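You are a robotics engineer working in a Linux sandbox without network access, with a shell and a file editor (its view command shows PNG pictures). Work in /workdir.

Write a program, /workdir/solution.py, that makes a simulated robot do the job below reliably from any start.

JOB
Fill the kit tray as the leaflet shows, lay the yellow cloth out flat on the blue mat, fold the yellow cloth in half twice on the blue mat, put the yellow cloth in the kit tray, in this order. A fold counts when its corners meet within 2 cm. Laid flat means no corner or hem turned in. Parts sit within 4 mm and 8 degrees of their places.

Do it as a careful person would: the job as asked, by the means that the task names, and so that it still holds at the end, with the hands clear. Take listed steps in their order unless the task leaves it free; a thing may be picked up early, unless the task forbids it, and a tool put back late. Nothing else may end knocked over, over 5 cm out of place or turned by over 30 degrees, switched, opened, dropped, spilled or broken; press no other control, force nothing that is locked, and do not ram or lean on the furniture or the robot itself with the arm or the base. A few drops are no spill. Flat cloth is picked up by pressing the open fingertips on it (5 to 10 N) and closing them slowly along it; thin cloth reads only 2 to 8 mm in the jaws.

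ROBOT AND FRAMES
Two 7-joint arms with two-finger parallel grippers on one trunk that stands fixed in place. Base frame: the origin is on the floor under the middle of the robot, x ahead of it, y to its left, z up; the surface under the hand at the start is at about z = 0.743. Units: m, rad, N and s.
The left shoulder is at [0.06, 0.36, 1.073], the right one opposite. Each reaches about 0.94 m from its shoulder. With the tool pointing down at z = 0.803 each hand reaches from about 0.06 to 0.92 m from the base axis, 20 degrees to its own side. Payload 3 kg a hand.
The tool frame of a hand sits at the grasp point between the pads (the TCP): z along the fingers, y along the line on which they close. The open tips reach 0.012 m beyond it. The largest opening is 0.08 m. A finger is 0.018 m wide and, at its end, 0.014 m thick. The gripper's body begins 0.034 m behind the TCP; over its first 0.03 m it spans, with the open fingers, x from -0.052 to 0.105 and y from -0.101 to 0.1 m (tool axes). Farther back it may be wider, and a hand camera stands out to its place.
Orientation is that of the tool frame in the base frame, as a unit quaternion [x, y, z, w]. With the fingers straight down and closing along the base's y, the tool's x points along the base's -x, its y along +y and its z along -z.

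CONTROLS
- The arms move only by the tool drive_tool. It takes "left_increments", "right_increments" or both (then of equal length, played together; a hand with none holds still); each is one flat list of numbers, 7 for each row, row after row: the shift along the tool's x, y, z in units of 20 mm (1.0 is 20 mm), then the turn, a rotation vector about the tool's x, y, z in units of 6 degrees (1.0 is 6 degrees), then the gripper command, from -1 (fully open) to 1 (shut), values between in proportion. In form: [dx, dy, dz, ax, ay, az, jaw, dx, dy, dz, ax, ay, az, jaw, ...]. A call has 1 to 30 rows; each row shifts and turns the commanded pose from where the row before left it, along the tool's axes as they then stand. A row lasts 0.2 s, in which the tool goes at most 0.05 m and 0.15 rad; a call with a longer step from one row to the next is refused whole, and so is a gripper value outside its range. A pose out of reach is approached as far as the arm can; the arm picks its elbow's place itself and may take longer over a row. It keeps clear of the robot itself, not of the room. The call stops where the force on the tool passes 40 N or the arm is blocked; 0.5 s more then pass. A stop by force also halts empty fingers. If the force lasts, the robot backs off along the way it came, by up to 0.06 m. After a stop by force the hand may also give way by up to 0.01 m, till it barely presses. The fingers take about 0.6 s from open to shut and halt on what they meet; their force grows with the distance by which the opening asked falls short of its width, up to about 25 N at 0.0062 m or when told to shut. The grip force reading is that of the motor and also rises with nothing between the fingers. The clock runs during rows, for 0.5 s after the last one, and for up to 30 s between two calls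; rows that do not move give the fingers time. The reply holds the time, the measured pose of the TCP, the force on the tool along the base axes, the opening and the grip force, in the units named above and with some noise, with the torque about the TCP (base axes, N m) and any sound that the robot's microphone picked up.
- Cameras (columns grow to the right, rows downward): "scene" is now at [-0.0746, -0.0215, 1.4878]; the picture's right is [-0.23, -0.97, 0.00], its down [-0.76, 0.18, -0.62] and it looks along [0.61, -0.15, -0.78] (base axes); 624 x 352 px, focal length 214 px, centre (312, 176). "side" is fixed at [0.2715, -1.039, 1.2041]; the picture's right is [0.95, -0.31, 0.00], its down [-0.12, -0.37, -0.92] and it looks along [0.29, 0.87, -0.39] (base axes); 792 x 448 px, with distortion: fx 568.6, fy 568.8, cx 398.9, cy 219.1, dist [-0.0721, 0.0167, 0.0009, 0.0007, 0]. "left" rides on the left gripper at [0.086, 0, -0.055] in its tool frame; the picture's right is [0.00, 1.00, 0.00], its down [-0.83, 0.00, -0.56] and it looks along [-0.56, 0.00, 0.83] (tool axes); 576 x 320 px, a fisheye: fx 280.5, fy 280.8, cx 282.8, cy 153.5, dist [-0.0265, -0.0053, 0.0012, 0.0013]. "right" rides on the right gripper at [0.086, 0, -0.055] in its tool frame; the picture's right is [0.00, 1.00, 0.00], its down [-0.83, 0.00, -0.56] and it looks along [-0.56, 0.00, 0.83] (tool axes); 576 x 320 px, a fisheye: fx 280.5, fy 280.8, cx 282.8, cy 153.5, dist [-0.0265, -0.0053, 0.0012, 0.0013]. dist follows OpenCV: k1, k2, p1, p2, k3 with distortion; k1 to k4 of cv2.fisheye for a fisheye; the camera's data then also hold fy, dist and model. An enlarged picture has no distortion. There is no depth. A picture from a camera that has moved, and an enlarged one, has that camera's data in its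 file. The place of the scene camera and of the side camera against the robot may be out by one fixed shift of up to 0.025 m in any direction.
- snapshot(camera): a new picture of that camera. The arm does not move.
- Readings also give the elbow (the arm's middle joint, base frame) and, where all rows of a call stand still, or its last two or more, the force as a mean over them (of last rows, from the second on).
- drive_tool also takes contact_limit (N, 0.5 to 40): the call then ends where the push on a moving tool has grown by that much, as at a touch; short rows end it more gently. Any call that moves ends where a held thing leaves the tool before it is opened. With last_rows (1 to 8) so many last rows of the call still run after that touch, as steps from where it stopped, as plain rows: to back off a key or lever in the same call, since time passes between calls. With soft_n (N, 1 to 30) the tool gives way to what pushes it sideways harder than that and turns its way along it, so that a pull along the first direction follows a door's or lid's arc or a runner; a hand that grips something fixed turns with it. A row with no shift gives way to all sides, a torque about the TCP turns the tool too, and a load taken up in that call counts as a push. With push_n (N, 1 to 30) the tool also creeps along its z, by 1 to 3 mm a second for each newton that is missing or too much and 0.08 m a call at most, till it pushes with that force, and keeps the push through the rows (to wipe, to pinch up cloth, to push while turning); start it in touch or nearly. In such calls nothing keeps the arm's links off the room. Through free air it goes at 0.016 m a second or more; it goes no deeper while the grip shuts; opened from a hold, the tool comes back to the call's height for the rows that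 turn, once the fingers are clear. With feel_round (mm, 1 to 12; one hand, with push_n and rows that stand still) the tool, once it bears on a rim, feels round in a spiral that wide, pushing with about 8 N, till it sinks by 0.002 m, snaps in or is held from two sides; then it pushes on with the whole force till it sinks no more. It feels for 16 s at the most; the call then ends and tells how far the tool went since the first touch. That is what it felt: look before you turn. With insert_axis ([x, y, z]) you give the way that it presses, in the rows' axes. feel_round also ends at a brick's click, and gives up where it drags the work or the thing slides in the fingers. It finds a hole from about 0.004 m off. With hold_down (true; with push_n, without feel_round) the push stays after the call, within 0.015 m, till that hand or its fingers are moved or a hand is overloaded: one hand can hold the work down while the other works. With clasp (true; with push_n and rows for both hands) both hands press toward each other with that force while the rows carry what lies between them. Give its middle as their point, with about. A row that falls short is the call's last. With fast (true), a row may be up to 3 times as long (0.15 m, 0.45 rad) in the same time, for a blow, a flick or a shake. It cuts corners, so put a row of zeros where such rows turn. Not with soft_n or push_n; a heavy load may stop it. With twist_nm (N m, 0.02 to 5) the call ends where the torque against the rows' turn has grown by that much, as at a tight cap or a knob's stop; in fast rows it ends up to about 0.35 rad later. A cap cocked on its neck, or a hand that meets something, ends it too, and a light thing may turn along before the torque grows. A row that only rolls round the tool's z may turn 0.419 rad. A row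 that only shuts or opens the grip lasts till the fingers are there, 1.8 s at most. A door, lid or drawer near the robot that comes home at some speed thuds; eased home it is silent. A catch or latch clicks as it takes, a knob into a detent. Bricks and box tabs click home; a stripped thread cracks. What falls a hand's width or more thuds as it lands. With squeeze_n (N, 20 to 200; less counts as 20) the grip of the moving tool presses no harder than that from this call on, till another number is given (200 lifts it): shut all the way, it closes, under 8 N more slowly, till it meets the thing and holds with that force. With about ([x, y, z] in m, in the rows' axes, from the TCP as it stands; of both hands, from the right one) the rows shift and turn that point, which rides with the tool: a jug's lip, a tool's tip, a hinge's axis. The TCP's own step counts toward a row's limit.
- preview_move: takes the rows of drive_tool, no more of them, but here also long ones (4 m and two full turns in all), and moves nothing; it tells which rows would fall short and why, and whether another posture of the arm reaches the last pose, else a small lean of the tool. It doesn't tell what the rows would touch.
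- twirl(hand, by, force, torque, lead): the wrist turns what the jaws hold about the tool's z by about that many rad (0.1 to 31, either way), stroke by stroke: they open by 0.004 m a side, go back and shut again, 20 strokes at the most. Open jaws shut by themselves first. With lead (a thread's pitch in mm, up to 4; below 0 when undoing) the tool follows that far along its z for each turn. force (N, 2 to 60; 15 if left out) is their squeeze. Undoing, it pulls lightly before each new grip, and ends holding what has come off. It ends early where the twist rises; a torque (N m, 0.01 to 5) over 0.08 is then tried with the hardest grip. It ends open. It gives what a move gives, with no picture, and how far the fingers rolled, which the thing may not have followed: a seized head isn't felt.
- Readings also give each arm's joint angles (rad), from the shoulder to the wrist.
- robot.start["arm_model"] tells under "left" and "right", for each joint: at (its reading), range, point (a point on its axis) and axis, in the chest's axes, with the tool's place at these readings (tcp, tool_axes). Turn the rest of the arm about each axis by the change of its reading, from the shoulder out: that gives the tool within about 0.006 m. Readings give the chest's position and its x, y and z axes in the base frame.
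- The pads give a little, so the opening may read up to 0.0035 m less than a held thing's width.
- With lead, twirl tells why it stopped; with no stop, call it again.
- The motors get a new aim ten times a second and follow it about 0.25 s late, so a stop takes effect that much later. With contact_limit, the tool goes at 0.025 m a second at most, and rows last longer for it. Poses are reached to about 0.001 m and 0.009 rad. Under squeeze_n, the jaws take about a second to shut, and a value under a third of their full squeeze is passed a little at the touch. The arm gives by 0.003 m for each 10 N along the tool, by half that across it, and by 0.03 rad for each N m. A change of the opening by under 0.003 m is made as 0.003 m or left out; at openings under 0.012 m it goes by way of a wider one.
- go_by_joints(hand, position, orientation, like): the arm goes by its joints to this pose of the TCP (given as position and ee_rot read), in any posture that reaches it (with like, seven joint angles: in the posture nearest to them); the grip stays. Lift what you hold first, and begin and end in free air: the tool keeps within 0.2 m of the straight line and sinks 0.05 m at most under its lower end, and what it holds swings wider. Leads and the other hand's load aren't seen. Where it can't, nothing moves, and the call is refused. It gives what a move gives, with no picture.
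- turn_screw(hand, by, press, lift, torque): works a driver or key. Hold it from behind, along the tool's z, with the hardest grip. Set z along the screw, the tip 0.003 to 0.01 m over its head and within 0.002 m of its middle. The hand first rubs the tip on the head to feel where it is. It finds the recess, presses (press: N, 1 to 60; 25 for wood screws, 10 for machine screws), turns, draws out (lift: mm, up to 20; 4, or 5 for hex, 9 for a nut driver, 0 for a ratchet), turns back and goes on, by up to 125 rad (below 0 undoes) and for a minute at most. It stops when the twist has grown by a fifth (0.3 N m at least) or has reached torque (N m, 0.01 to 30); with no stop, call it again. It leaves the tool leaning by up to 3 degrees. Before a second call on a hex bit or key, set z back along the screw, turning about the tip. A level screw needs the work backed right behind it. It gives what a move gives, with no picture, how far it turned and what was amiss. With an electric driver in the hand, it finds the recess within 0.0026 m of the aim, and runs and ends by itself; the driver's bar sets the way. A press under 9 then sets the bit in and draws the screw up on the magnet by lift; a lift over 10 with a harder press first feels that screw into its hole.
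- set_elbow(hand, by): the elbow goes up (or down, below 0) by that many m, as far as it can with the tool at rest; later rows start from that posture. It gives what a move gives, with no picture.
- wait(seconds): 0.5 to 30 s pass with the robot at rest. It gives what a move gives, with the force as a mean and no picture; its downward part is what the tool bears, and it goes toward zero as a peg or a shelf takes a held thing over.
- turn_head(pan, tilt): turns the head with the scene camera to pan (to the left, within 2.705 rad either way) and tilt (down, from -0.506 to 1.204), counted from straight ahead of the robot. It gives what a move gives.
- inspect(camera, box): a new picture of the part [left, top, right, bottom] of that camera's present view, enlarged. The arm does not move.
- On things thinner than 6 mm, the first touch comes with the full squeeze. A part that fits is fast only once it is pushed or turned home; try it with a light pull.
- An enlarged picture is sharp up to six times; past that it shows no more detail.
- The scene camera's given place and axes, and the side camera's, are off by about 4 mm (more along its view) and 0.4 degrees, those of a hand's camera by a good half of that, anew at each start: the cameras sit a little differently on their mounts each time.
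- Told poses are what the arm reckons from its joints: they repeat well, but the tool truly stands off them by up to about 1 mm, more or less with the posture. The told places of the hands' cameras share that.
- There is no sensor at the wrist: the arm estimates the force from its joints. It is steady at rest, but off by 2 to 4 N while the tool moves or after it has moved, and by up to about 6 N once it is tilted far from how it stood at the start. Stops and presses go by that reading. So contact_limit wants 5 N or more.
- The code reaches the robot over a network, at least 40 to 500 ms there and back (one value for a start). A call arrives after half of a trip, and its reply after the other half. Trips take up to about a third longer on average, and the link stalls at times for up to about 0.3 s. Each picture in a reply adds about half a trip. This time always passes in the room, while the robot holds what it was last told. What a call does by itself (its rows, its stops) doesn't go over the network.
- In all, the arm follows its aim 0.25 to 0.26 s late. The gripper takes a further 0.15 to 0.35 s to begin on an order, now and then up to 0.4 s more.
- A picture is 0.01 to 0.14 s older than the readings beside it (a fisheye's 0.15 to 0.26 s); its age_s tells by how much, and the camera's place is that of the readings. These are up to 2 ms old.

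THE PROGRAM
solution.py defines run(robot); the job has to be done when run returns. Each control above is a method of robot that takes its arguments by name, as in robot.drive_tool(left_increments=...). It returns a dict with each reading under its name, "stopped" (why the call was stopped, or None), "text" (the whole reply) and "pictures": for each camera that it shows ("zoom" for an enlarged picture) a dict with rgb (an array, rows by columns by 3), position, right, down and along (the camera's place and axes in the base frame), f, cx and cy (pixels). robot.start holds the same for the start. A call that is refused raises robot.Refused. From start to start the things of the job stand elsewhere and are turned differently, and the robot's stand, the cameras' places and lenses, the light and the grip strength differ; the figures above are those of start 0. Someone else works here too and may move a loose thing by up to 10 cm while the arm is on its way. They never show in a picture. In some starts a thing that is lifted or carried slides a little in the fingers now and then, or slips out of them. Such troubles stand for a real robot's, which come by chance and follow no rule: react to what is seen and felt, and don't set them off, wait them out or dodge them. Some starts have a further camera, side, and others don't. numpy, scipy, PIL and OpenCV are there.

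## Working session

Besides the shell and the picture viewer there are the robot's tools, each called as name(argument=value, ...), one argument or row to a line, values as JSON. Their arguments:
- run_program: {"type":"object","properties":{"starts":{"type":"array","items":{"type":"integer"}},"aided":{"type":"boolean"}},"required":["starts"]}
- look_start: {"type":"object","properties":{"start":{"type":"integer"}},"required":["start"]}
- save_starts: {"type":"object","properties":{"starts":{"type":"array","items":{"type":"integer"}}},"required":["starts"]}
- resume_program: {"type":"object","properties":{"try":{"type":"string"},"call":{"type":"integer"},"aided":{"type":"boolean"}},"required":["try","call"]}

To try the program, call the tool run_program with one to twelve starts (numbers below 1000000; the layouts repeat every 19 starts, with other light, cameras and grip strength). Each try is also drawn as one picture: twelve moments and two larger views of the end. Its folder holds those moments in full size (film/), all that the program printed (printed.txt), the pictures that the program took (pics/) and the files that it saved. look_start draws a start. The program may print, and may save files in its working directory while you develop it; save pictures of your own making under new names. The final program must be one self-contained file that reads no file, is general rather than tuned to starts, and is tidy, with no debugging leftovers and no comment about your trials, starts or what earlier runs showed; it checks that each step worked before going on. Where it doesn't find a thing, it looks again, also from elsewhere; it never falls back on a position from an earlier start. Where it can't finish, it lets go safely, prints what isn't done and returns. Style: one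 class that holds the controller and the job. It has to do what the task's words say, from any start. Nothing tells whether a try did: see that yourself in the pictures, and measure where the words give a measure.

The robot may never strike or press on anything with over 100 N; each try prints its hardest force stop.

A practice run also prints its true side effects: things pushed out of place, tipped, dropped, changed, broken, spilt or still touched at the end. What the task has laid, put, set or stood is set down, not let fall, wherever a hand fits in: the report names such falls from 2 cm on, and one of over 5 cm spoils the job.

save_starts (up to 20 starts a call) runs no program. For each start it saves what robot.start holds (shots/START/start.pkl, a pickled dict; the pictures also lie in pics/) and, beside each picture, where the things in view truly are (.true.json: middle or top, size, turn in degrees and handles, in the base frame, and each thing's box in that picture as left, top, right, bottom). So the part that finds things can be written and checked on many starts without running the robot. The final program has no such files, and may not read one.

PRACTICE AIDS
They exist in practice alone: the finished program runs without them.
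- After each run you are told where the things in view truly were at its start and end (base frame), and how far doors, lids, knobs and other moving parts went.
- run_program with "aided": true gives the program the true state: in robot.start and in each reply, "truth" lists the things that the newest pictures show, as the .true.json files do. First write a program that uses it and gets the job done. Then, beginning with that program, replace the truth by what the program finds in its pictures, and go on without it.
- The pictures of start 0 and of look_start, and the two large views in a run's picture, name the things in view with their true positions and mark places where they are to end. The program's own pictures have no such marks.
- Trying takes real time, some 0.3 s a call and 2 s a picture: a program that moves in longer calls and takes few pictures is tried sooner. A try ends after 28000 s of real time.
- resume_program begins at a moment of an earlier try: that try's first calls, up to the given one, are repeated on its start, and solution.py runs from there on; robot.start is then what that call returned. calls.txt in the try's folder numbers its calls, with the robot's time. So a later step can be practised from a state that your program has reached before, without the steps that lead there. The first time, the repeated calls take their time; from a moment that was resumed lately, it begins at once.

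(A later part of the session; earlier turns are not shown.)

```bash
cd /workdir; cat dev/cloth.py
```

```text
    # ------------------------------------------------------------------ seeing the cloth

    def outline(self, picture, centre):
        """The cloth's outline as points 2 mm apart, anticlockwise; None where no cloth is seen."""
        grid = self.grid(centre, 0.38, 0.001)
        mask = np.uint8(self.plan(picture, grid, CLOTH_TOP, self.tint(picture['rgb'], 'yellow')) > 0.5)
        mask = cv2.morphologyEx(cv2.morphologyEx(mask, cv2.MORPH_CLOSE, np.ones((3, 3))), cv2.MORPH_OPEN, np.ones((3, 3)))
        contours = cv2.findContours(mask, cv2.RETR_EXTERNAL, cv2.CHAIN_APPROX_NONE)[0]
        cells = max(contours, key=cv2.contourArea)[:, 0] if contours else None
        if cells is None or cv2.contourArea(cells) < 3000:
            return None
        points = grid[cells[:, 1], cells[:, 0]]
        points = sum(np.roll(points, k, axis=0) for k in range(-2, 3)) / 5
        points = np.vstack([points, points[:1]])
        run = np.r_[0, np.cumsum(np.linalg.norm(np.diff(points, axis=0), axis=1))]
        points = np.stack([np.interp(np.arange(0, run[-1], 0.002), run, column) for column in points.T], 1)
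        return points if cv2.contourArea(np.float32(points), True) > 0 else points[::-1]

    def see_cloth(self, hand='right', offset=(0.0, 0.02)):
        spot = self.mat + offset
        return self.outline(self.overview(hand, spot, CLOTH_BOX, 0.52), spot)

    def bend(self, outline, span=12):
        """For each point of the outline: the way into the cloth, and how sharply it turns outward there."""
        ahead, back = (self.unit(np.roll(outline, k, axis=0) - outline) for k in (-span, span))
        inward = self.unit(ahead - back) @ np.array([[0, 1], [-1, 0]])
        return inward, np.sum(inward * ahead, axis=1)

    def tip(self, outline, standing_out):
        """The index of the outline's point that best joins standing out with being sharp."""
        return int(np.argmax(standing_out + 0.04 * self.bend(outline)[1]))

    def corners(self, outline, turn=0):
        """The indices of the points that stand out most to the near right, far right, far left and near left."""
        turn = self.nearest(cv2.minAreaRect(np.float32(outline))[2], turn, 90)
        return [int(np.argmax(outline @ self.heading(turn + angle))) for angle in (-135, -45, 45, 135)]

    def square(self, outline, turn=0):
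        """Where the edges meet at the four corners, and by how much the cloth falls short of each."""
        points, missing = [], []
        for i in self.corners(outline, turn):
            lines = [cv2.fitLine(np.float32(np.roll(outline, -i, axis=0)[part]), cv2.DIST_L1, 0, 1e-5, 1e-3).ravel()
                     for part in (np.s_[18:48], np.s_[-48:-18])]
            ways = np.stack([lines[0][:2], -lines[1][:2]], 1)
            if abs(np.linalg.det(ways)) < 0.5:
                points.append(outline[i])
                missing.append(0.03)
                continue
            point = lines[0][2:] + lines[0][:2] * np.linalg.solve(ways, lines[1][2:] - lines[0][2:])[0]
            out = self.unit(point - outline.mean(axis=0))
            points.append(point)
            missing.append(point @ out - (outline @ out).max())
        return np.array(points), np.array(missing)

    @staticmethod
    def sides(points):
        """The lengths of the right, far, left and near side."""
        return np.linalg.norm(np.roll(points, -1, axis=0) - points, axis=1)

    @staticmethod
    def share(outline):
        """The outline's area as a share of the flat cloth's."""
        return cv2.contourArea(np.float32(outline)) / SIDE ** 2

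    def find_cloth(self, expected=None):
        """The outline, seen from above where it is expected, or else from above the mat and the rest of the table."""
        offsets = [(0, 0.02), (0.08, 0.3), (-0.1, 0.3), (0, -0.3), (0.1, 0.45)]
        for offset in offsets if expected is None else [expected - self.mat, *offsets]:
            for _ in range(2):
                hand = 'left' if offset[1] > 0.17 else 'right'
                self.use(hand)
                outline = self.see_cloth(hand, offset)
                if outline is None:
                    break
                middle = outline.mean(axis=0) - self.mat
                if np.abs(middle - offset).max() < 0.13:
                    return outline
                offset = np.clip(middle, [-0.15, -0.35], [0.12, 0.45])
        raise LookupError('the cloth is not to be seen')

    # ------------------------------------------------------------------ handling the cloth

    @staticmethod
    def farthest(hand, y, z):
        """The greatest x that the hand reaches with its fingers down."""
        radius = np.sqrt(0.719 ** 2 - (z - 0.863) ** 2) + 0.07
        return SHOULDER[hand][0] + np.sqrt(max(radius ** 2 - (y - SHOULDER[hand][1]) ** 2, 0))

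    def clear(self, hand, spots):
        """For each spot, whether the hand can pinch there: within its reach, on the table and off the tray."""
        return ((np.linalg.norm(spots - SHOULDER[hand], axis=-1) < 0.78) & (spots[..., 0] > self.mat[0] - 0.215)
                & ((np.abs(spots - self.tray) - np.array(TRAY_SIDES) / 2).max(axis=-1) > 0.06))

    def holds_cloth(self, *hands):
        return all(self.opening[hand] == 0 and 0.0008 < self.width(hand) < 0.014 for hand in hands)

    def pair(self, middle, apart, z, direction=90):
        """A leg for both hands side by side; direction is the way from the right one to the left one."""
        half = self.heading(direction) * apart / 2
        reversed_ = self.heading(self.aim['right'][1][0]) @ (self.aim['left'][0] - self.aim['right'][0])[:2] < 0
        return {'left': dict(at=[*middle + half, z], yaw=direction - 180, roll=0),
                'right': dict(at=[*middle - half, z], yaw=direction - 180 * reversed_, roll=0)}

    def across(self, right, left, *jaws):
        """Grips for both hands at these spots, with the jaws closing across the line between them."""
        direction = self.nearest(self.angle(left - right), 90, 360)
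        return {'left': (left, direction - 180, jaws[-1]), 'right': (right, direction - 180 * (direction > 150), jaws[0])}

    def apart(self):
        return float(np.linalg.norm(self.aim['left'][0] - self.aim['right'][0]))

    def touch(self, grips, high=(0, 0)):
        """Brings the fingertips down to just above the cloth.

        grips gives each hand its spot, yaw and opening; the hands roll by as many degrees as high is long,
        lifting the finger that stands toward it.
        """
        def leg(rise, least=0.0):
            return {hand: dict(at=[*spot + max(least - half, 0) * self.unit(spot - middle),
                                   TOUCH - MAT + self.floor(spot) + rise],
                               yaw=yaw, pitch=0, roll=self.heading(yaw + 90) @ high, jaws=jaws)
                    for hand, (spot, yaw, jaws) in grips.items()}

        spots = np.array([grip[0] for grip in grips.values()])
        middle, half = spots.mean(axis=0), np.linalg.norm(spots[0] - spots[-1]) / 2
        for hand, wish in leg(0.15, 0.15).items():
            if abs(self.state[hand + '_joint angles'][2]) > 0.65:
                self.travel(hand, wish)
        return self.move({hand: self.raised(hand, 0.84) for hand in grips}, leg(0.13, 0.15), leg(0.04),
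                         dict(leg(0.012), step=0.015), dict(leg(0.0025), step=0.004), step=0.05)

    def clench(self, hands, shift=(0, 0)):
        """Takes the load off the fingertips, shuts them on the ridge between them and tells whether they hold it."""
        self.move({hand: dict(at=self.aim[hand][0] + [0, 0, 0.001]) for hand in hands},
                  {hand: dict(jaws=0.0) for hand in hands},
                  {hand: dict(at=self.aim[hand][0] + [*shift, 0.001]) for hand in hands}, rest=3)
        jammed = [hand for hand in hands if self.width(hand) > 0.006]
        if jammed:
            print('jam', [self.width(hand) for hand in hands])
            self.move({hand: dict(jaws=self.width(hand) + 0.004) for hand in jammed})
            self.move({hand: dict(jaws=0.0) for hand in jammed})
        return self.holds_cloth(*hands)

    def pinch(self, grips, left_open=0.014):
        """Presses the open fingertips on the cloth, closes them slowly along it and lifts the ridge a little."""
        if not self.touch(grips):
            return False
        self.move({**{hand: {} for hand in grips}, 'rows': 5},
                  {**{hand: dict(jaws=left_open) for hand in grips}, 'rows': 5}, rest=3, push_n=9)
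        self.clench(grips)
        self.move({hand: self.raised(hand, TOUCH + 0.03) for hand in grips}, step=0.015)
        return self.holds_cloth(*grips)

    def bite(self, grips, inward, force=7):
        """Holds the cloth down with one finger at each spot and pushes its edge up against that one with the other.

        The hand follows the closing jaws so that the holding finger stays put, and all layers rise together.
        """
        def leg(rows, behind, opening):
            return {**{hand: dict(at=[*spot - behind / 2 * inward, self.aim[hand][0][2]], jaws=opening)
                       for hand, (spot, _, _) in grips.items()}, 'rows': rows}

        jaws, last = grips['right'][2], 0.014
        if not self.touch({hand: (spot - inward * jaws / 2, yaw, jaws) for hand, (spot, yaw, _) in grips.items()},
                          1.2 * inward):
            return False
        rows = int((jaws - last) / 0.0033)
        each = (jaws - last) / rows
        self.move(leg(5, jaws, jaws), leg(1, jaws, jaws - each), leg(rows - 1, last + each, last), leg(1, last, last),
                  rest=2, push_n=force)
        return self.clench(grips, 0.005 * inward)

    def land(self, hands, forward, layers, jaws=0.05):
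        """Opens the jaws and strokes the upright edge forward and down with the rear finger of each hand."""
        spots = {hand: self.aim[hand][0][:2] for hand in hands}

        def leg(ahead, rise, **opening):
            return {hand: dict(at=[*spot + ahead * forward, TOUCH + layers * LAYER + rise], **opening)
                    for hand, spot in spots.items()}

        self.move(leg(0, 0.003), dict(leg(0, 0.003, jaws=jaws), rows=1), dict(leg(0, 0.003), rows=3), leg(0.005, 0),
                  *[leg(jaws / 2 + ahead, rise) for ahead, rise in STROKE], step=0.005)
        self.move({**{hand: {} for hand in spots}, 'rows': 6}, push_n=5)
        self.move({hand: self.raised(hand, 0.9) for hand in spots}, step=0.03)

    def pinch_edge(self, hand, outline, i, inset, yaw=None):
        """Pinches the cloth at a point of its outline; where that takes nothing, farther in."""
        inward = self.bend(outline)[0][i]
        yaw = self.nearest(self.angle(inward) + 90, EASY_YAW[hand] if yaw is None else yaw)
        return any(self.pinch({hand: (outline[i] + (inset + deeper) * inward, yaw, PLEAT + deeper)})
                   for deeper in (0, 0.016, 0.03))

    def release(self, *hands, jaws=0.04):
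        self.move({hand: dict(jaws=jaws) for hand in hands}, rest=1)
        self.move({hand: self.raised(hand, 0.85) for hand in hands}, step=0.025)

    def put_down(self):
        """Lowers what the hands hold onto the mat, opens them and takes them apart."""
        holding = [hand for hand in HANDS if self.holds_cloth(hand)]
        if len(holding) == 1 and self.aim[holding[0]][0][2] > 0.83:
            self.use(holding[0])
            self.move({holding[0]: dict(at=[*self.mat + [-0.03, -0.02], 0.95])},
                      {holding[0]: dict(at=[*self.mat + [-0.03, 0.13], 0.82])})
        low = {hand: dict(at=[*self.aim[hand][0][:2], 0.775]) for hand in holding if self.aim[hand][0][2] > 0.776}
        if low:
            self.move(low, step=0.02, contact_limit=12)
        if holding or min(self.aim[hand][0][2] for hand in HANDS) < 0.84:
            self.release(*HANDS)
        self.part()

    def part(self):
        """Takes hands that stand close together up and away from each other."""
        for _ in range(3):
            if self.apart() > 0.25:
                return
            away = 0.07 * self.unit(self.aim['left'][0] - self.aim['right'][0])
            if self.move({hand: self.raised(hand, 0.83) for hand in HANDS},
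                         {hand: dict(at=np.add(self.raised(hand, 0.87)['at'], sign * away), pitch=0)
                          for hand, sign in zip(HANDS, (1, -1))}, step=0.05):
                return
            for hand, side in zip(HANDS, (1, -1)):
                self.call('set_elbow', hand=hand, by=0.3)
                self.move({hand: dict(at=self.aim[hand][0] + [0, 0.04 * side, 0.01])})

    def swing(self, legs):
        """Swings the hanging cloth out behind the hands and lays it down after them, so that nothing tucks under."""
        if not self.move(legs[0], step=0.05, rest=3):
            return False
        self.move(*[dict(leg, rows=1) for leg in legs[1:]], fast=True)
        for hand in legs[0]:
            if abs(self.state[hand + '_joint angles'][2]) > 0.8:
                self.call('set_elbow', hand=hand, by=0.3)
        return self.holds_cloth(*legs[0])

    def trail(self):
        """Lets the cloth hang from the left hand and lays it out at full length, to the left."""
        self.use('left')
        y = max(self.mat[1] - 0.15, -0.17)
        x = np.clip(self.mat[0] - 0.03, 0.46, self.farthest('left', y, TOUCH + TRAIL[0][1]))
        self.move({'left': self.raised('left', 0.95)}, step=0.05)
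        return self.swing([{'left': dict(at=[x, y + along, TOUCH + rise], yaw=-90)} for along, rise in TRAIL])

    def lay(self, end, apart, length, direction=90, way=1):
        """Lays down what hangs by this length between the hands, so that they arrive at the end."""
        forward = way * self.heading(direction - 90)
        return self.swing([self.pair(end - back * length * forward, apart, TOUCH + max(rise * length, 0.009), direction)
                           for back, rise in SWING])

    def spread(self, end, widest, length=0.29, way=1):
        """Lets the cloth hang between both hands, as taut as it gets up to the widest, and lays it down along x."""
        top = TOUCH + length
        far = min(self.farthest('left', end[1] + widest / 2, top), self.farthest('right', end[1] - widest / 2, top))
        end = np.array([min(end[0], far + 0.03 if way > 0 else far - length), end[1]])
        start, apart = end - [way * SWING[0][0] * length, 0], min(self.apart(), widest)
        if not self.move({hand: self.raised(hand, 0.9) for hand in HANDS}, self.pair(start, apart, top)):
            return False
        taut = not self.move(self.pair(start, widest, top), step=0.003, rest=1, contact_limit=5)
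        print('apart', apart, self.apart(), taut)
        return self.holds_cloth(*HANDS) and self.lay(end, self.apart() - 0.012 * taut, length, way=way)

    # ------------------------------------------------------------------ laying the cloth flat

    def fetch(self, outline):
        """Brings the cloth from the tray, or from beside it, to the middle of the mat."""
< truncated lines 266-268 >
...s = spots[in_tray | self.clear('right', spots)]
        if not len(spots):
            raise LookupError('the cloth lies where no hand can pinch it')
        self.use('right')
        if self.pinch({'right': (spots[np.argmax(spots[:, 1])], 0, PLEAT)}):
            self.move({'right': self.raised('right', 1.12)}, step=0.03)
            self.move({'right': dict(at=[*self.mat + [-0.07, -0.05], 1.12])}, step=0.03)

    def far_tip(self, outline):
        """The index of the tip that lies farthest from the left hand, and each point's distance from that hand."""
        held = self.position('left')[:2]
        reach = np.linalg.norm(outline - held, axis=1)
        return self.tip(outline, reach * (outline[:, 1] < held[1])), reach

    def take_corner(self, outline):
        """Hangs the cloth by one tip after the other till its length shows that the left hand has a corner."""
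        askew = sum(np.abs(self.bend(outline, span)[1] - np.sqrt(0.5)) for span in (4, 12, 40))
        i = int(np.argmax(np.linalg.norm(outline - outline.mean(axis=0), axis=1) - askew + 9 * self.clear('left', outline)))
        for needed, inset in ((0.31, 0.027), (0.305, 0.027), (0.3, 0.027), (0.29, 0.048), (0.29, 0.027), (0.27, 0.027)):
            if not self.holds_cloth('left'):
                self.use('left')
                if not self.pinch_edge('left', outline, i, inset):
                    return None
            if not self.trail():
                return None
            outline = self.see_cloth(offset=(self.position('left')[0], 0.06) - self.mat)
            i, reach = self.far_tip(outline)
            print('length', reach[i])
            if reach[i] > needed:
                return outline
            self.release('left')
        return None

    def unfold(self, outline):
        """Stretches the cloth from corner to corner, so that a third corner shows, and spreads it by that one."""
        outline = self.take_corner(outline)
        if outline is None:
            return False
        i, reach = self.far_tip(outline)
        j = max((i + 45) % len(outline), (i - 45) % len(outline), key=lambda j: reach[j])
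        if not (self.pinch_edge('right', outline, j, 0.016) and self.spread(
                np.maximum(self.mat + [-0.1, 0.06], [0.42, -1]), min(self.apart() + 0.05, 0.35), 0.26, -1)):
            return False
        self.release('right')
        outline = self.see_cloth(offset=(-0.04, 0.0))
        i, held = self.tip(outline, outline[:, 0]), self.position('left')[:2]
        j = min((i + 20) % len(outline), (i - 20) % len(outline), key=lambda j: np.linalg.norm(outline[j] - held))
        direction = self.nearest(self.angle(held - outline[j]), 90, 360)
        if np.linalg.norm(held - outline[j]) < 0.14 or not 40 < direction < 180:
            return False
        self.move({'left': dict(yaw=min(direction, 155) - 180)})
        return (self.pinch_edge('right', outline, j, 0.016, min(direction, 155))
                and self.lay_out(min(self.apart() + 0.04, 0.24), 0.02))

    def lay_out(self, widest, aside=0.0):
        """Spreads the cloth on the mat by the hem that the hands hold, and strokes that hem flat."""
        end = self.mat + [np.interp(self.mat[0], [0.46, 0.66], [0.14, 0.08]), aside]
        if not self.spread(end, widest):
            return False
        self.land(HANDS, self.heading(0), 1)
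        return True

    def hem_grips(self, outline):
        """Grips a little way in from the ends of the near hem, and the way into the cloth."""
        right, left = self.corners(outline)[::3]
        inward = self.heading(self.angle(outline[right] - outline[left]) + 90)
        spots = [outline[i % len(outline)] + BITE * inward for i in (right - 12, left + 12)]
        return self.across(*spots, BITE + 0.013), inward

    def hem_in_reach(self, outline):
        grips, inward = self.hem_grips(outline)
        return abs(self.angle(inward)) < 28 and all(self.clear(hand, grip[0]) for hand, grip in grips.items())

    def best_hem(self, outline):
        """The side (right, far, left, near) that is most like a whole hem with both its corners, or None."""
        scores = {}
        for side, bonus in enumerate((0, -0.01, 0, 0.015)):
            first, last = np.roll(self.corners(outline), -side)[:2]
            edge = np.roll(outline, -first, axis=0)[:(last - first) % len(outline) + 1] - outline[first]
            length, bow = np.linalg.norm(edge[-1]), np.abs(edge @ self.heading(self.angle(edge[-1]) + 90)).max()
            if 0.22 < length < 0.33 and bow < 0.035:
                scores[side] = min(length, 0.28) - 0.5 * bow + bonus
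        print('hems', {k: round(float(v), 3) for k, v in scores.items()})
        return max(scores, key=scores.get) if scores and self.share(outline) > 0.57 else None

    def spin(self, outline, side):
        """Presses on the middle of the cloth and slides it round on the mat till that side is the near one."""
        first, last = outline[np.roll(self.corners(outline), -side)[:2]]
        turn = self.nearest(-90 - self.angle(last - first), 0, 360)
        self.use('right')
        if self.touch({'right': (outline.mean(axis=0), 30 - turn / 2, 0.08)}):
            middle = self.mat + [np.interp(self.mat[0], [0.46, 0.66], [0.03, -0.02]), 0.01]
            self.move({'right': {}, 'rows': 4},
                      {'right': dict(at=[*middle, self.aim['right'][0][2]], yaw=30 + turn / 2)}, step=0.01, push_n=5)
        self.move({'right': self.raised('right', 0.83)})

    def turn_over(self, outline, side):
        """Lifts the cloth by a hem and spreads it again."""
        if side != 3 or not self.hem_in_reach(outline):
            self.spin(outline, side)
            outline = self.find_cloth()
        return (self.hem_in_reach(outline) and self.bite(*self.hem_grips(outline))
                and self.lay_out(min(self.apart() + 0.015, 0.25)))

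    def unroll(self, outline, k):
        """Pushes a corner that lies turned in on top up and over with a fingertip, and presses it down."""
        points, missing = self.square(outline)
        out, flap = self.unit(points[k] - points.mean(axis=0)), max(missing[k], 0.022)
        hand = HANDS[k < 2]
        self.use(hand)
        yaw = self.nearest(self.angle(out), EASY_YAW[hand])
        if self.touch({hand: (points[k] - (2 * flap + 0.03) * out, yaw, 0.0)}):
            self.move(*[{hand: dict(at=[*points[k] - (inside * flap + 0.009) * out, TOUCH + rise * flap])}
                        for inside, rise in UNROLL], step=0.004)
            self.move({hand: {}, 'rows': 5}, push_n=6)
        self.move({hand: self.raised(hand, 0.83)})

    def smooth(self, outline, side):
        """Presses on the two far or near corners and draws them outward and apart."""
        right, left = self.square(outline)[0][[1, 2] if side > 0 else [0, 3]]
        direction, inset = self.angle(left - right), 0.02
        along, out = self.heading(direction), self.heading(direction - 90 * side)
        if self.touch(self.across(right + inset * (along - out), left - inset * (along + out), 0.0)):
            middle, z, wide = (left + right) / 2, self.aim['left'][0][2], SIDE - inset - 0.004
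            self.move({'left': {}, 'right': {}, 'rows': 5}, self.pair(middle, (self.apart() + wide) / 2, z, direction),
                      self.pair(middle, wide, z, direction), step=0.005, push_n=6)
        self.move({hand: self.raised(hand, 0.83) for hand in HANDS})

    def on_mat(self, outline):
        return bool(np.all(np.abs(outline - self.mat) < np.array(MAT_SIDES) / 2))

    def flatness(self, outline):
        """The least of the cloth's sides and diagonals, as a share of what it should be; 0 if a part is turned in."""
        points = outline[self.corners(outline)]
        missing = self.square(outline)[1]
        diagonals = np.linalg.norm(points[:2] - points[2:], axis=1)
        print('missing', np.round(missing * 1000), 'sides', np.round(self.sides(points) * 1000), np.round(diagonals * 1000))
        if not self.on_mat(outline) or self.share(outline) < 0.89 or missing.max() >= 0.01:
            return 0.0
        return min(self.sides(points).min(), diagonals.min() / np.sqrt(2)) / SIDE

    def lay_flat(self):
        """Works on the cloth till it lies flat on the mat, and gives its outline."""
        tried, turns = set(), 0
        for _ in range(60):
            outline = self.find_cloth()
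            flatness, (points, missing) = self.flatness(outline), self.square(outline)
            nearly = self.on_mat(outline) and self.share(outline) > 0.85 and self.sides(points).min() > 0.266
            to_do = [('corner', k) for k in range(4) if missing[k] >= 0.01]
            if len([k for _, k in to_do if k in (1, 2)]) == 0:
                to_do += [('hem', -1), ('hem', 1)]
            to_do = [step for step in to_do if nearly and step not in tried]
            if flatness > (0.945 if to_do else 0.92):
                return outline
            if to_do:
                tried.add(to_do[0])
                (self.unroll if to_do[0][0] == 'corner' else self.smooth)(outline, to_do[0][1])
                continue
            tried.clear()
            side = self.best_hem(outline)
            if side is not None and turns < (6 if nearly else 3):
                turns += 1
                self.turn_over(outline, side)
            elif self.clear('left', outline).mean() > 0.25:
                turns = 0
                self.unfold(outline)
            else:
                self.fetch(outline)
            self.put_down()
        raise LookupError('the cloth could not be laid flat')

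    # ------------------------------------------------------------------ folding and stowing

    def is_folded(self, outline, folds):
        """Whether the outline is that of the cloth after so many folds with corners that meet."""
        width, length = sorted(cv2.minAreaRect(np.float32(outline))[1])
        full = self.share(outline) * SIDE ** 2 / (width * length)
        print('folded', folds, round(width, 4), round(length, 4), round(full, 3), np.round(self.square(outline)[1] * 1000), np.round(self.sides(self.square(outline)[0]) * 1000))
        return 0.135 < width < 0.162 and full > 0.88 and (0.275 < length < 0.312 if folds == 1 else length < 0.165)

    def drape(self, hands, end, forward, turn, path=DRAPE):
        """Lifts the cloth by its fold till it hangs free, turns it, and draws it down so that it trails behind."""
        start = {hand: (self.aim[hand][0][:2], self.aim[hand][1][0]) for hand in hands}
        middle = np.mean([spot for spot, _ in start.values()], axis=0)

        def leg(place, rise, share=1.0):
            return {hand: dict(at=[*place + np.linalg.norm(spot - middle) * self.heading(
                self.angle(spot - middle) + share * turn), TOUCH + rise], yaw=yaw + share * turn, roll=0)
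                for hand, (spot, yaw) in start.items()}

        first, top = end - path[0][0] * forward, path[0][1]
        self.move(*[leg(middle + share * (first - middle), top, share) for share in np.linspace(0, 1, 4)], step=0.03, rest=2)
        self.debug('up')
        if self.holds_cloth(*hands):
            self.move(*[leg(end - back * forward, rise) for back, rise in path[1:]])
            self.debug('down')
        return self.holds_cloth(*hands)

    def first_fold(self, outline):
        """Pinches the flat cloth along its middle line with both hands, so that its halves come to hang face to face."""
        near_right, far_right, far_left, near_left = self.square(outline)[0]
        right, left = (near_right + far_right) / 2, (near_left + far_left) / 2
        along, forward = self.unit(left - right), self.heading(0)
        if self.pinch(self.across(right + 0.03 * along, left - 0.03 * along, 0.05), 0.018):
            end = np.array([np.clip(self.mat[0] + 0.04, 0.55, 0.67), self.mat[1]])
            if self.drape(HANDS, end, forward, 90 - self.angle(along)):
                self.land(HANDS, forward, 2)

    def second_fold(self, outline):
        """Takes both layers of the strip's right end, carries them over in an arc and lays them on the left end."""
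        near_right, far_right, far_left, near_left = self.square(outline)[0]
        right, left = (near_right + far_right) / 2, (near_left + far_left) / 2
        forward = self.unit(left - right)
        self.use('right')
        if not self.bite({'right': (right + BITE * forward, self.angle(forward) - 90, BITE + 0.009)}, forward):
            return
        start, end = self.aim['right'][0][:2], left - HEM * forward
        span = np.linalg.norm(end - start)
        self.move(*[{'right': dict(at=[*start + share * (end - start), TOUCH + 0.006 + rise * span], roll=0)}
                    for share, rise in ARC], step=0.02, rest=1)
        self.debug('down')
        if self.holds_cloth('right'):
            self.land(['right'], forward, 3)

    def stow(self, outline):
        """Pushes the folded cloth's spine up to an arch, grips that and draws it over the rim into the tray."""
        self.find_tray()
        near_right, far_right = self.square(outline)[0][:2]
        yaw = self.angle(far_right - near_right)
        inward, forward = self.heading(yaw + 90), self.heading(self.tray_turn - 90)
        if not self.bite({'right': ((near_right + far_right) / 2 + SIDE / 4 * inward, yaw, 0.08)}, inward, 10):
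            return
        self.move({'right': dict(self.raised('right', TOUCH + 0.008), roll=0)}, step=0.004, rest=1)
        end = self.tray + CLOTH_PLACE * self.heading(self.tray_turn) - 0.004 * forward
        if self.width('right') > 0.0027 and self.drape(['right'], end, forward, self.tray_turn - yaw, OVER_RIM):
            self.land(['right'], forward, 4, 0.055)
        elif self.aim['right'][0][2] < TOUCH + 0.01:
            self.land(['right'], -inward, 4)

    def in_tray(self, outline):
        offsets = (outline - self.tray) @ np.stack([self.heading(self.tray_turn), self.heading(self.tray_turn + 90)], 1)
        return bool(np.all(np.abs(offsets - [CLOTH_PLACE, 0]) < 0.108))

    def fold_and_stow(self, outline):
        """Takes the flat cloth through both folds into the tray; a step that left it as it was is tried again."""
        steps, done = (self.first_fold, self.second_fold, self.stow), 0
        for _ in range(6):
            steps[done](outline)
            self.put_down()
            outline = self.find_cloth(self.tray + [CLOTH_PLACE, 0] if done == 2 else None)
            if done == 2 and self.in_tray(outline):
                return self.is_folded(outline, 3)
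            if self.on_mat(outline) and done < 2 and self.is_folded(outline, done + 1):
                done += 1
            elif not (done and self.on_mat(outline) and self.is_folded(outline, done)):
                break
        return False

    def pack_cloth(self):
        if not any(self.fold_and_stow(self.lay_flat()) for _ in range(8)):
            raise LookupError('the cloth did not stay folded')
```

```bash
cd /workdir; cat dev/top.py; cat dev/fx.py dev/d2.py dev/d5.py dev/mk.sh dev/mkr.sh dev/ev.sh dev/res.sh
```

```text
    # ------------------------------------------------------------------ the whole job

    def check_kit(self):
        """Makes sure that the parts still sit in their places."""
        self.use('right')
        self.find_tray()
        self.seated = [colour for colour in PARTS if self.is_seated(colour)]
        if len(self.seated) < len(PARTS):
            raise LookupError('not all parts sit in their places any more')

    def retire(self):
        """Sets down what the hands still hold and takes them clear."""
        for hand in HANDS:
            at = self.aim[hand][0]
            if self.holds_cloth(hand):
                self.move({hand: dict(at=[at[0], at[1], min(at[2], 0.775)])}, step=0.005, contact_limit=6)
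                self.let_go(hand, 0.08)
        self.part()
        for hand in HANDS:
            self.use(hand)

    def work(self):
        steps = {'fill the tray': self.fill_tray, 'lay out, fold and stow the cloth': self.pack_cloth,
                 'check the tray': self.check_kit}
        try:
            self.use('right')
            self.find_mat()
            for name in list(steps):
                steps[name]()
                del steps[name]
        except (LookupError, self.robot.Refused) as trouble:
            print(f'Not done: {"; ".join(steps)} ({trouble}).')
        try:
            self.retire()
        except self.robot.Refused as trouble:
            print(f'Not done: take the hands clear ({trouble}).')


def run(robot):
    Job(robot).work()
def _dbg(J,tag):
    k=own(J); hs=[h for h in HANDS if J.opening[h]==0 and J.aim[h][0][2]<1.0]; m=np.mean([J.position(h)[:2] for h in hs or HANDS],0)
    print('DBG',tag,[J.width(h) for h in hs],' | '.join('%d %d z%d'%(*(1000*(q[:2]-m)),1000*(q[2]-.744)) for q in k))
Job.debug=_dbg
_bi=Job.bite
def bite(J,grips,*a):
    r=_bi(J,grips,*a); print('pinch ->',r,[J.width(h) for h in grips]); return r
Job.bite=bite
_isf=Job.is_folded
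def is_folded(J,o,n):
    r=_isf(J,o,n); g=gaps(J); g=g[:2] if n==1 else g[-1:]; print(f'RES f{n}','T' if r else 'F',g,'c',J.ncall)
    k=np.array(truth(J,'yellow cloth')['own_corners']); m=k[:,:2].mean(0); print('CORNERS',n,' | '.join('%d %d z%d'%(*(1000*(q[:2]-m)),1000*(q[2]-.744)) for q in k))
    if max(g)<60 and CLOSEUPS:
        P=J.square(o)[0]
        for p in P[[0,3] if n==1 else [3,2]]: cpic(J,p,f'f{n}')
    return max(g)<=30
Job.is_folded=is_folded
_lf=Job.lay_flat
def lay_flat(J):
    o=_lf(J); t=truth(J,'yellow cloth'); print('RES flat',t['lies_open'],min(spread(t)[:4]),min(spread(t)[4:]),'t',int(J.state['time']),'c',J.ncall); return o
Job.lay_flat=lay_flat
CLOSEUPS=True
def cpic(J,p,tag,yaw=0):
    pic=J.close_look('right',[*p,0.748],yaw,J.steepest('right',p,0.64,0.8),jaws=0.08); t=truth(J,'yellow cloth'); J.nc=getattr(J,'nc',0)+1
    pickle.dump(dict(truth=t,tag=tag,p=p,view=J.nv,pic={**pic,'rgb':np.uint8(np.clip(pic['rgb'],0,255))}),open(f'c{J.nc:02d}.pkl','wb'))
trace('spin','unfold','turn_over','smooth','unroll','first_fold','second_fold','stow','fetch','advance','check_kit')
def dev(J):
    clear_parts(J); J.t0=J.state['time']; print('RES start t',int(J.t0),'c',J.ncall)
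    _fl=J.flatness
    def fl(o):
        if J.state['time']>J.t0+CAP and J.share(o)<0.8 or J.state['time']>J.t0+CAP+150: raise LookupError('time')
        return _fl(o)
    J.flatness=fl
    try:
        while True: print('RES done' if J.fold_and_stow(J.lay_flat()) else 'RES redo')
    except LookupError as e: print('Not done',e)
CAP=650
trace('spin','unfold','turn_over','smooth','unroll','first_fold','second_fold','stow','fetch','advance','check_kit')
_pc=Job.pack_cloth
def pack_cloth(J):
    J.t0=J.state['time']; print('RES start t',int(J.t0),'c',J.ncall)
    print('STATE',dict(mat=J.mat.tolist(),shift=J.camera_shift['right'].tolist(),gain=J.gain['right'].tolist(),tray=J.tray.tolist(),turn=J.tray_turn,seats={k:v.tolist() for k,v in J.seats.items()}))
    _fl=J.flatness
    def fl(o):
        if J.state['time']>J.t0+CAP and J.share(o)<0.8 or J.state['time']>J.t0+CAP+150: raise LookupError('time')
        return _fl(o)
    J.flatness=fl; _pc(J); print('RES done t',int(J.state['time']))
Job.pack_cloth=pack_cloth
def dev(J): J.work()
CAP=700
cd /workdir/dev; cat job.py cloth.py top.py hook.py chook.py fx.py $1.py > /workdir/solution.py; python3 -m py_compile /workdir/solution.py
cd /workdir/dev; cat job.py cloth.py top.py hook.py chook.py fx.py $1.py > /workdir/solution.py; echo "ST=$(grep -h STATE /workdir/runs/$2/log.txt | sed 's/.*STATE//')" >> /workdir/solution.py; python3 -m py_compile /workdir/solution.py
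cd /workdir; for d in $(ls -d runs/$1_start* | sort -t t -k3 -n); do echo "${d##*start}: $(grep -E 'Not done|length|SHORT|pinch ->|left the|passed its|blocked|Error|apart|^ *RES|^end|^ *(spin|unroll|smooth|fetch|turn_over|unfold) arr' $d/log.txt | sed -E 's/.*length (0\.[0-9]{3}).*/L\1/; s/.*apart 0\.([0-9]{1,3})[0-9]* 0\.([0-9]{1,3})[0-9]* (.).*/A\1-\2\3/; s/.*pinch -> T.*/p/; s/.*pinch -> F[a-z]* (.*)/pF\1/; s/.*SHORT.*/SHORT/; s/.*left the tool.*/LOST/; s/.*passed its.*/FORCE/; s/.*blocked.*/BLOCK/; s/^ *RES//; s/^ *(spin|unroll|fetch|smooth|turn_over|unfold|fold) arr[^)]*\) ?(-?[0-9]?).*/\1\2/' | tr '\n' ' ')"; done
cd /workdir; r=$(ls runs | tail -1); echo $r; grep -E "RES|DBG|hems|Error|line |SHORT|left the|passed its|blocked|jam|pinch ->|folded|missing" runs/$r/log.txt | cut -c1-200
python3 - $r ${1:-310} ${2:-6} <<'PY'
import sys,glob,cv2,os,numpy as np
run,w,per=sys.argv[1],int(sys.argv[2]),int(sys.argv[3]); fs=sorted(glob.glob(f'/workdir/runs/{run}/v[0-9]*.png'))+sorted(glob.glob(f'/workdir/runs/{run}/s[0-9]*.png'))
ims=[cv2.imread(f) for f in fs]; ims=[cv2.resize(i,(w,int(w*i.shape[0]/i.shape[1])),interpolation=cv2.INTER_AREA) for i in ims]
H=max(i.shape[0] for i in ims); ims=[np.pad(i,((0,H-i.shape[0]+4),(0,2),(0,0))) for i in ims]; ims+=[np.zeros_like(ims[0])]*(-len(ims)%per)
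cv2.imwrite('/workdir/dev/m.png',np.vstack([np.hstack(ims[i:i+per]) for i in range(0,len(ims),per)]))
PY
```

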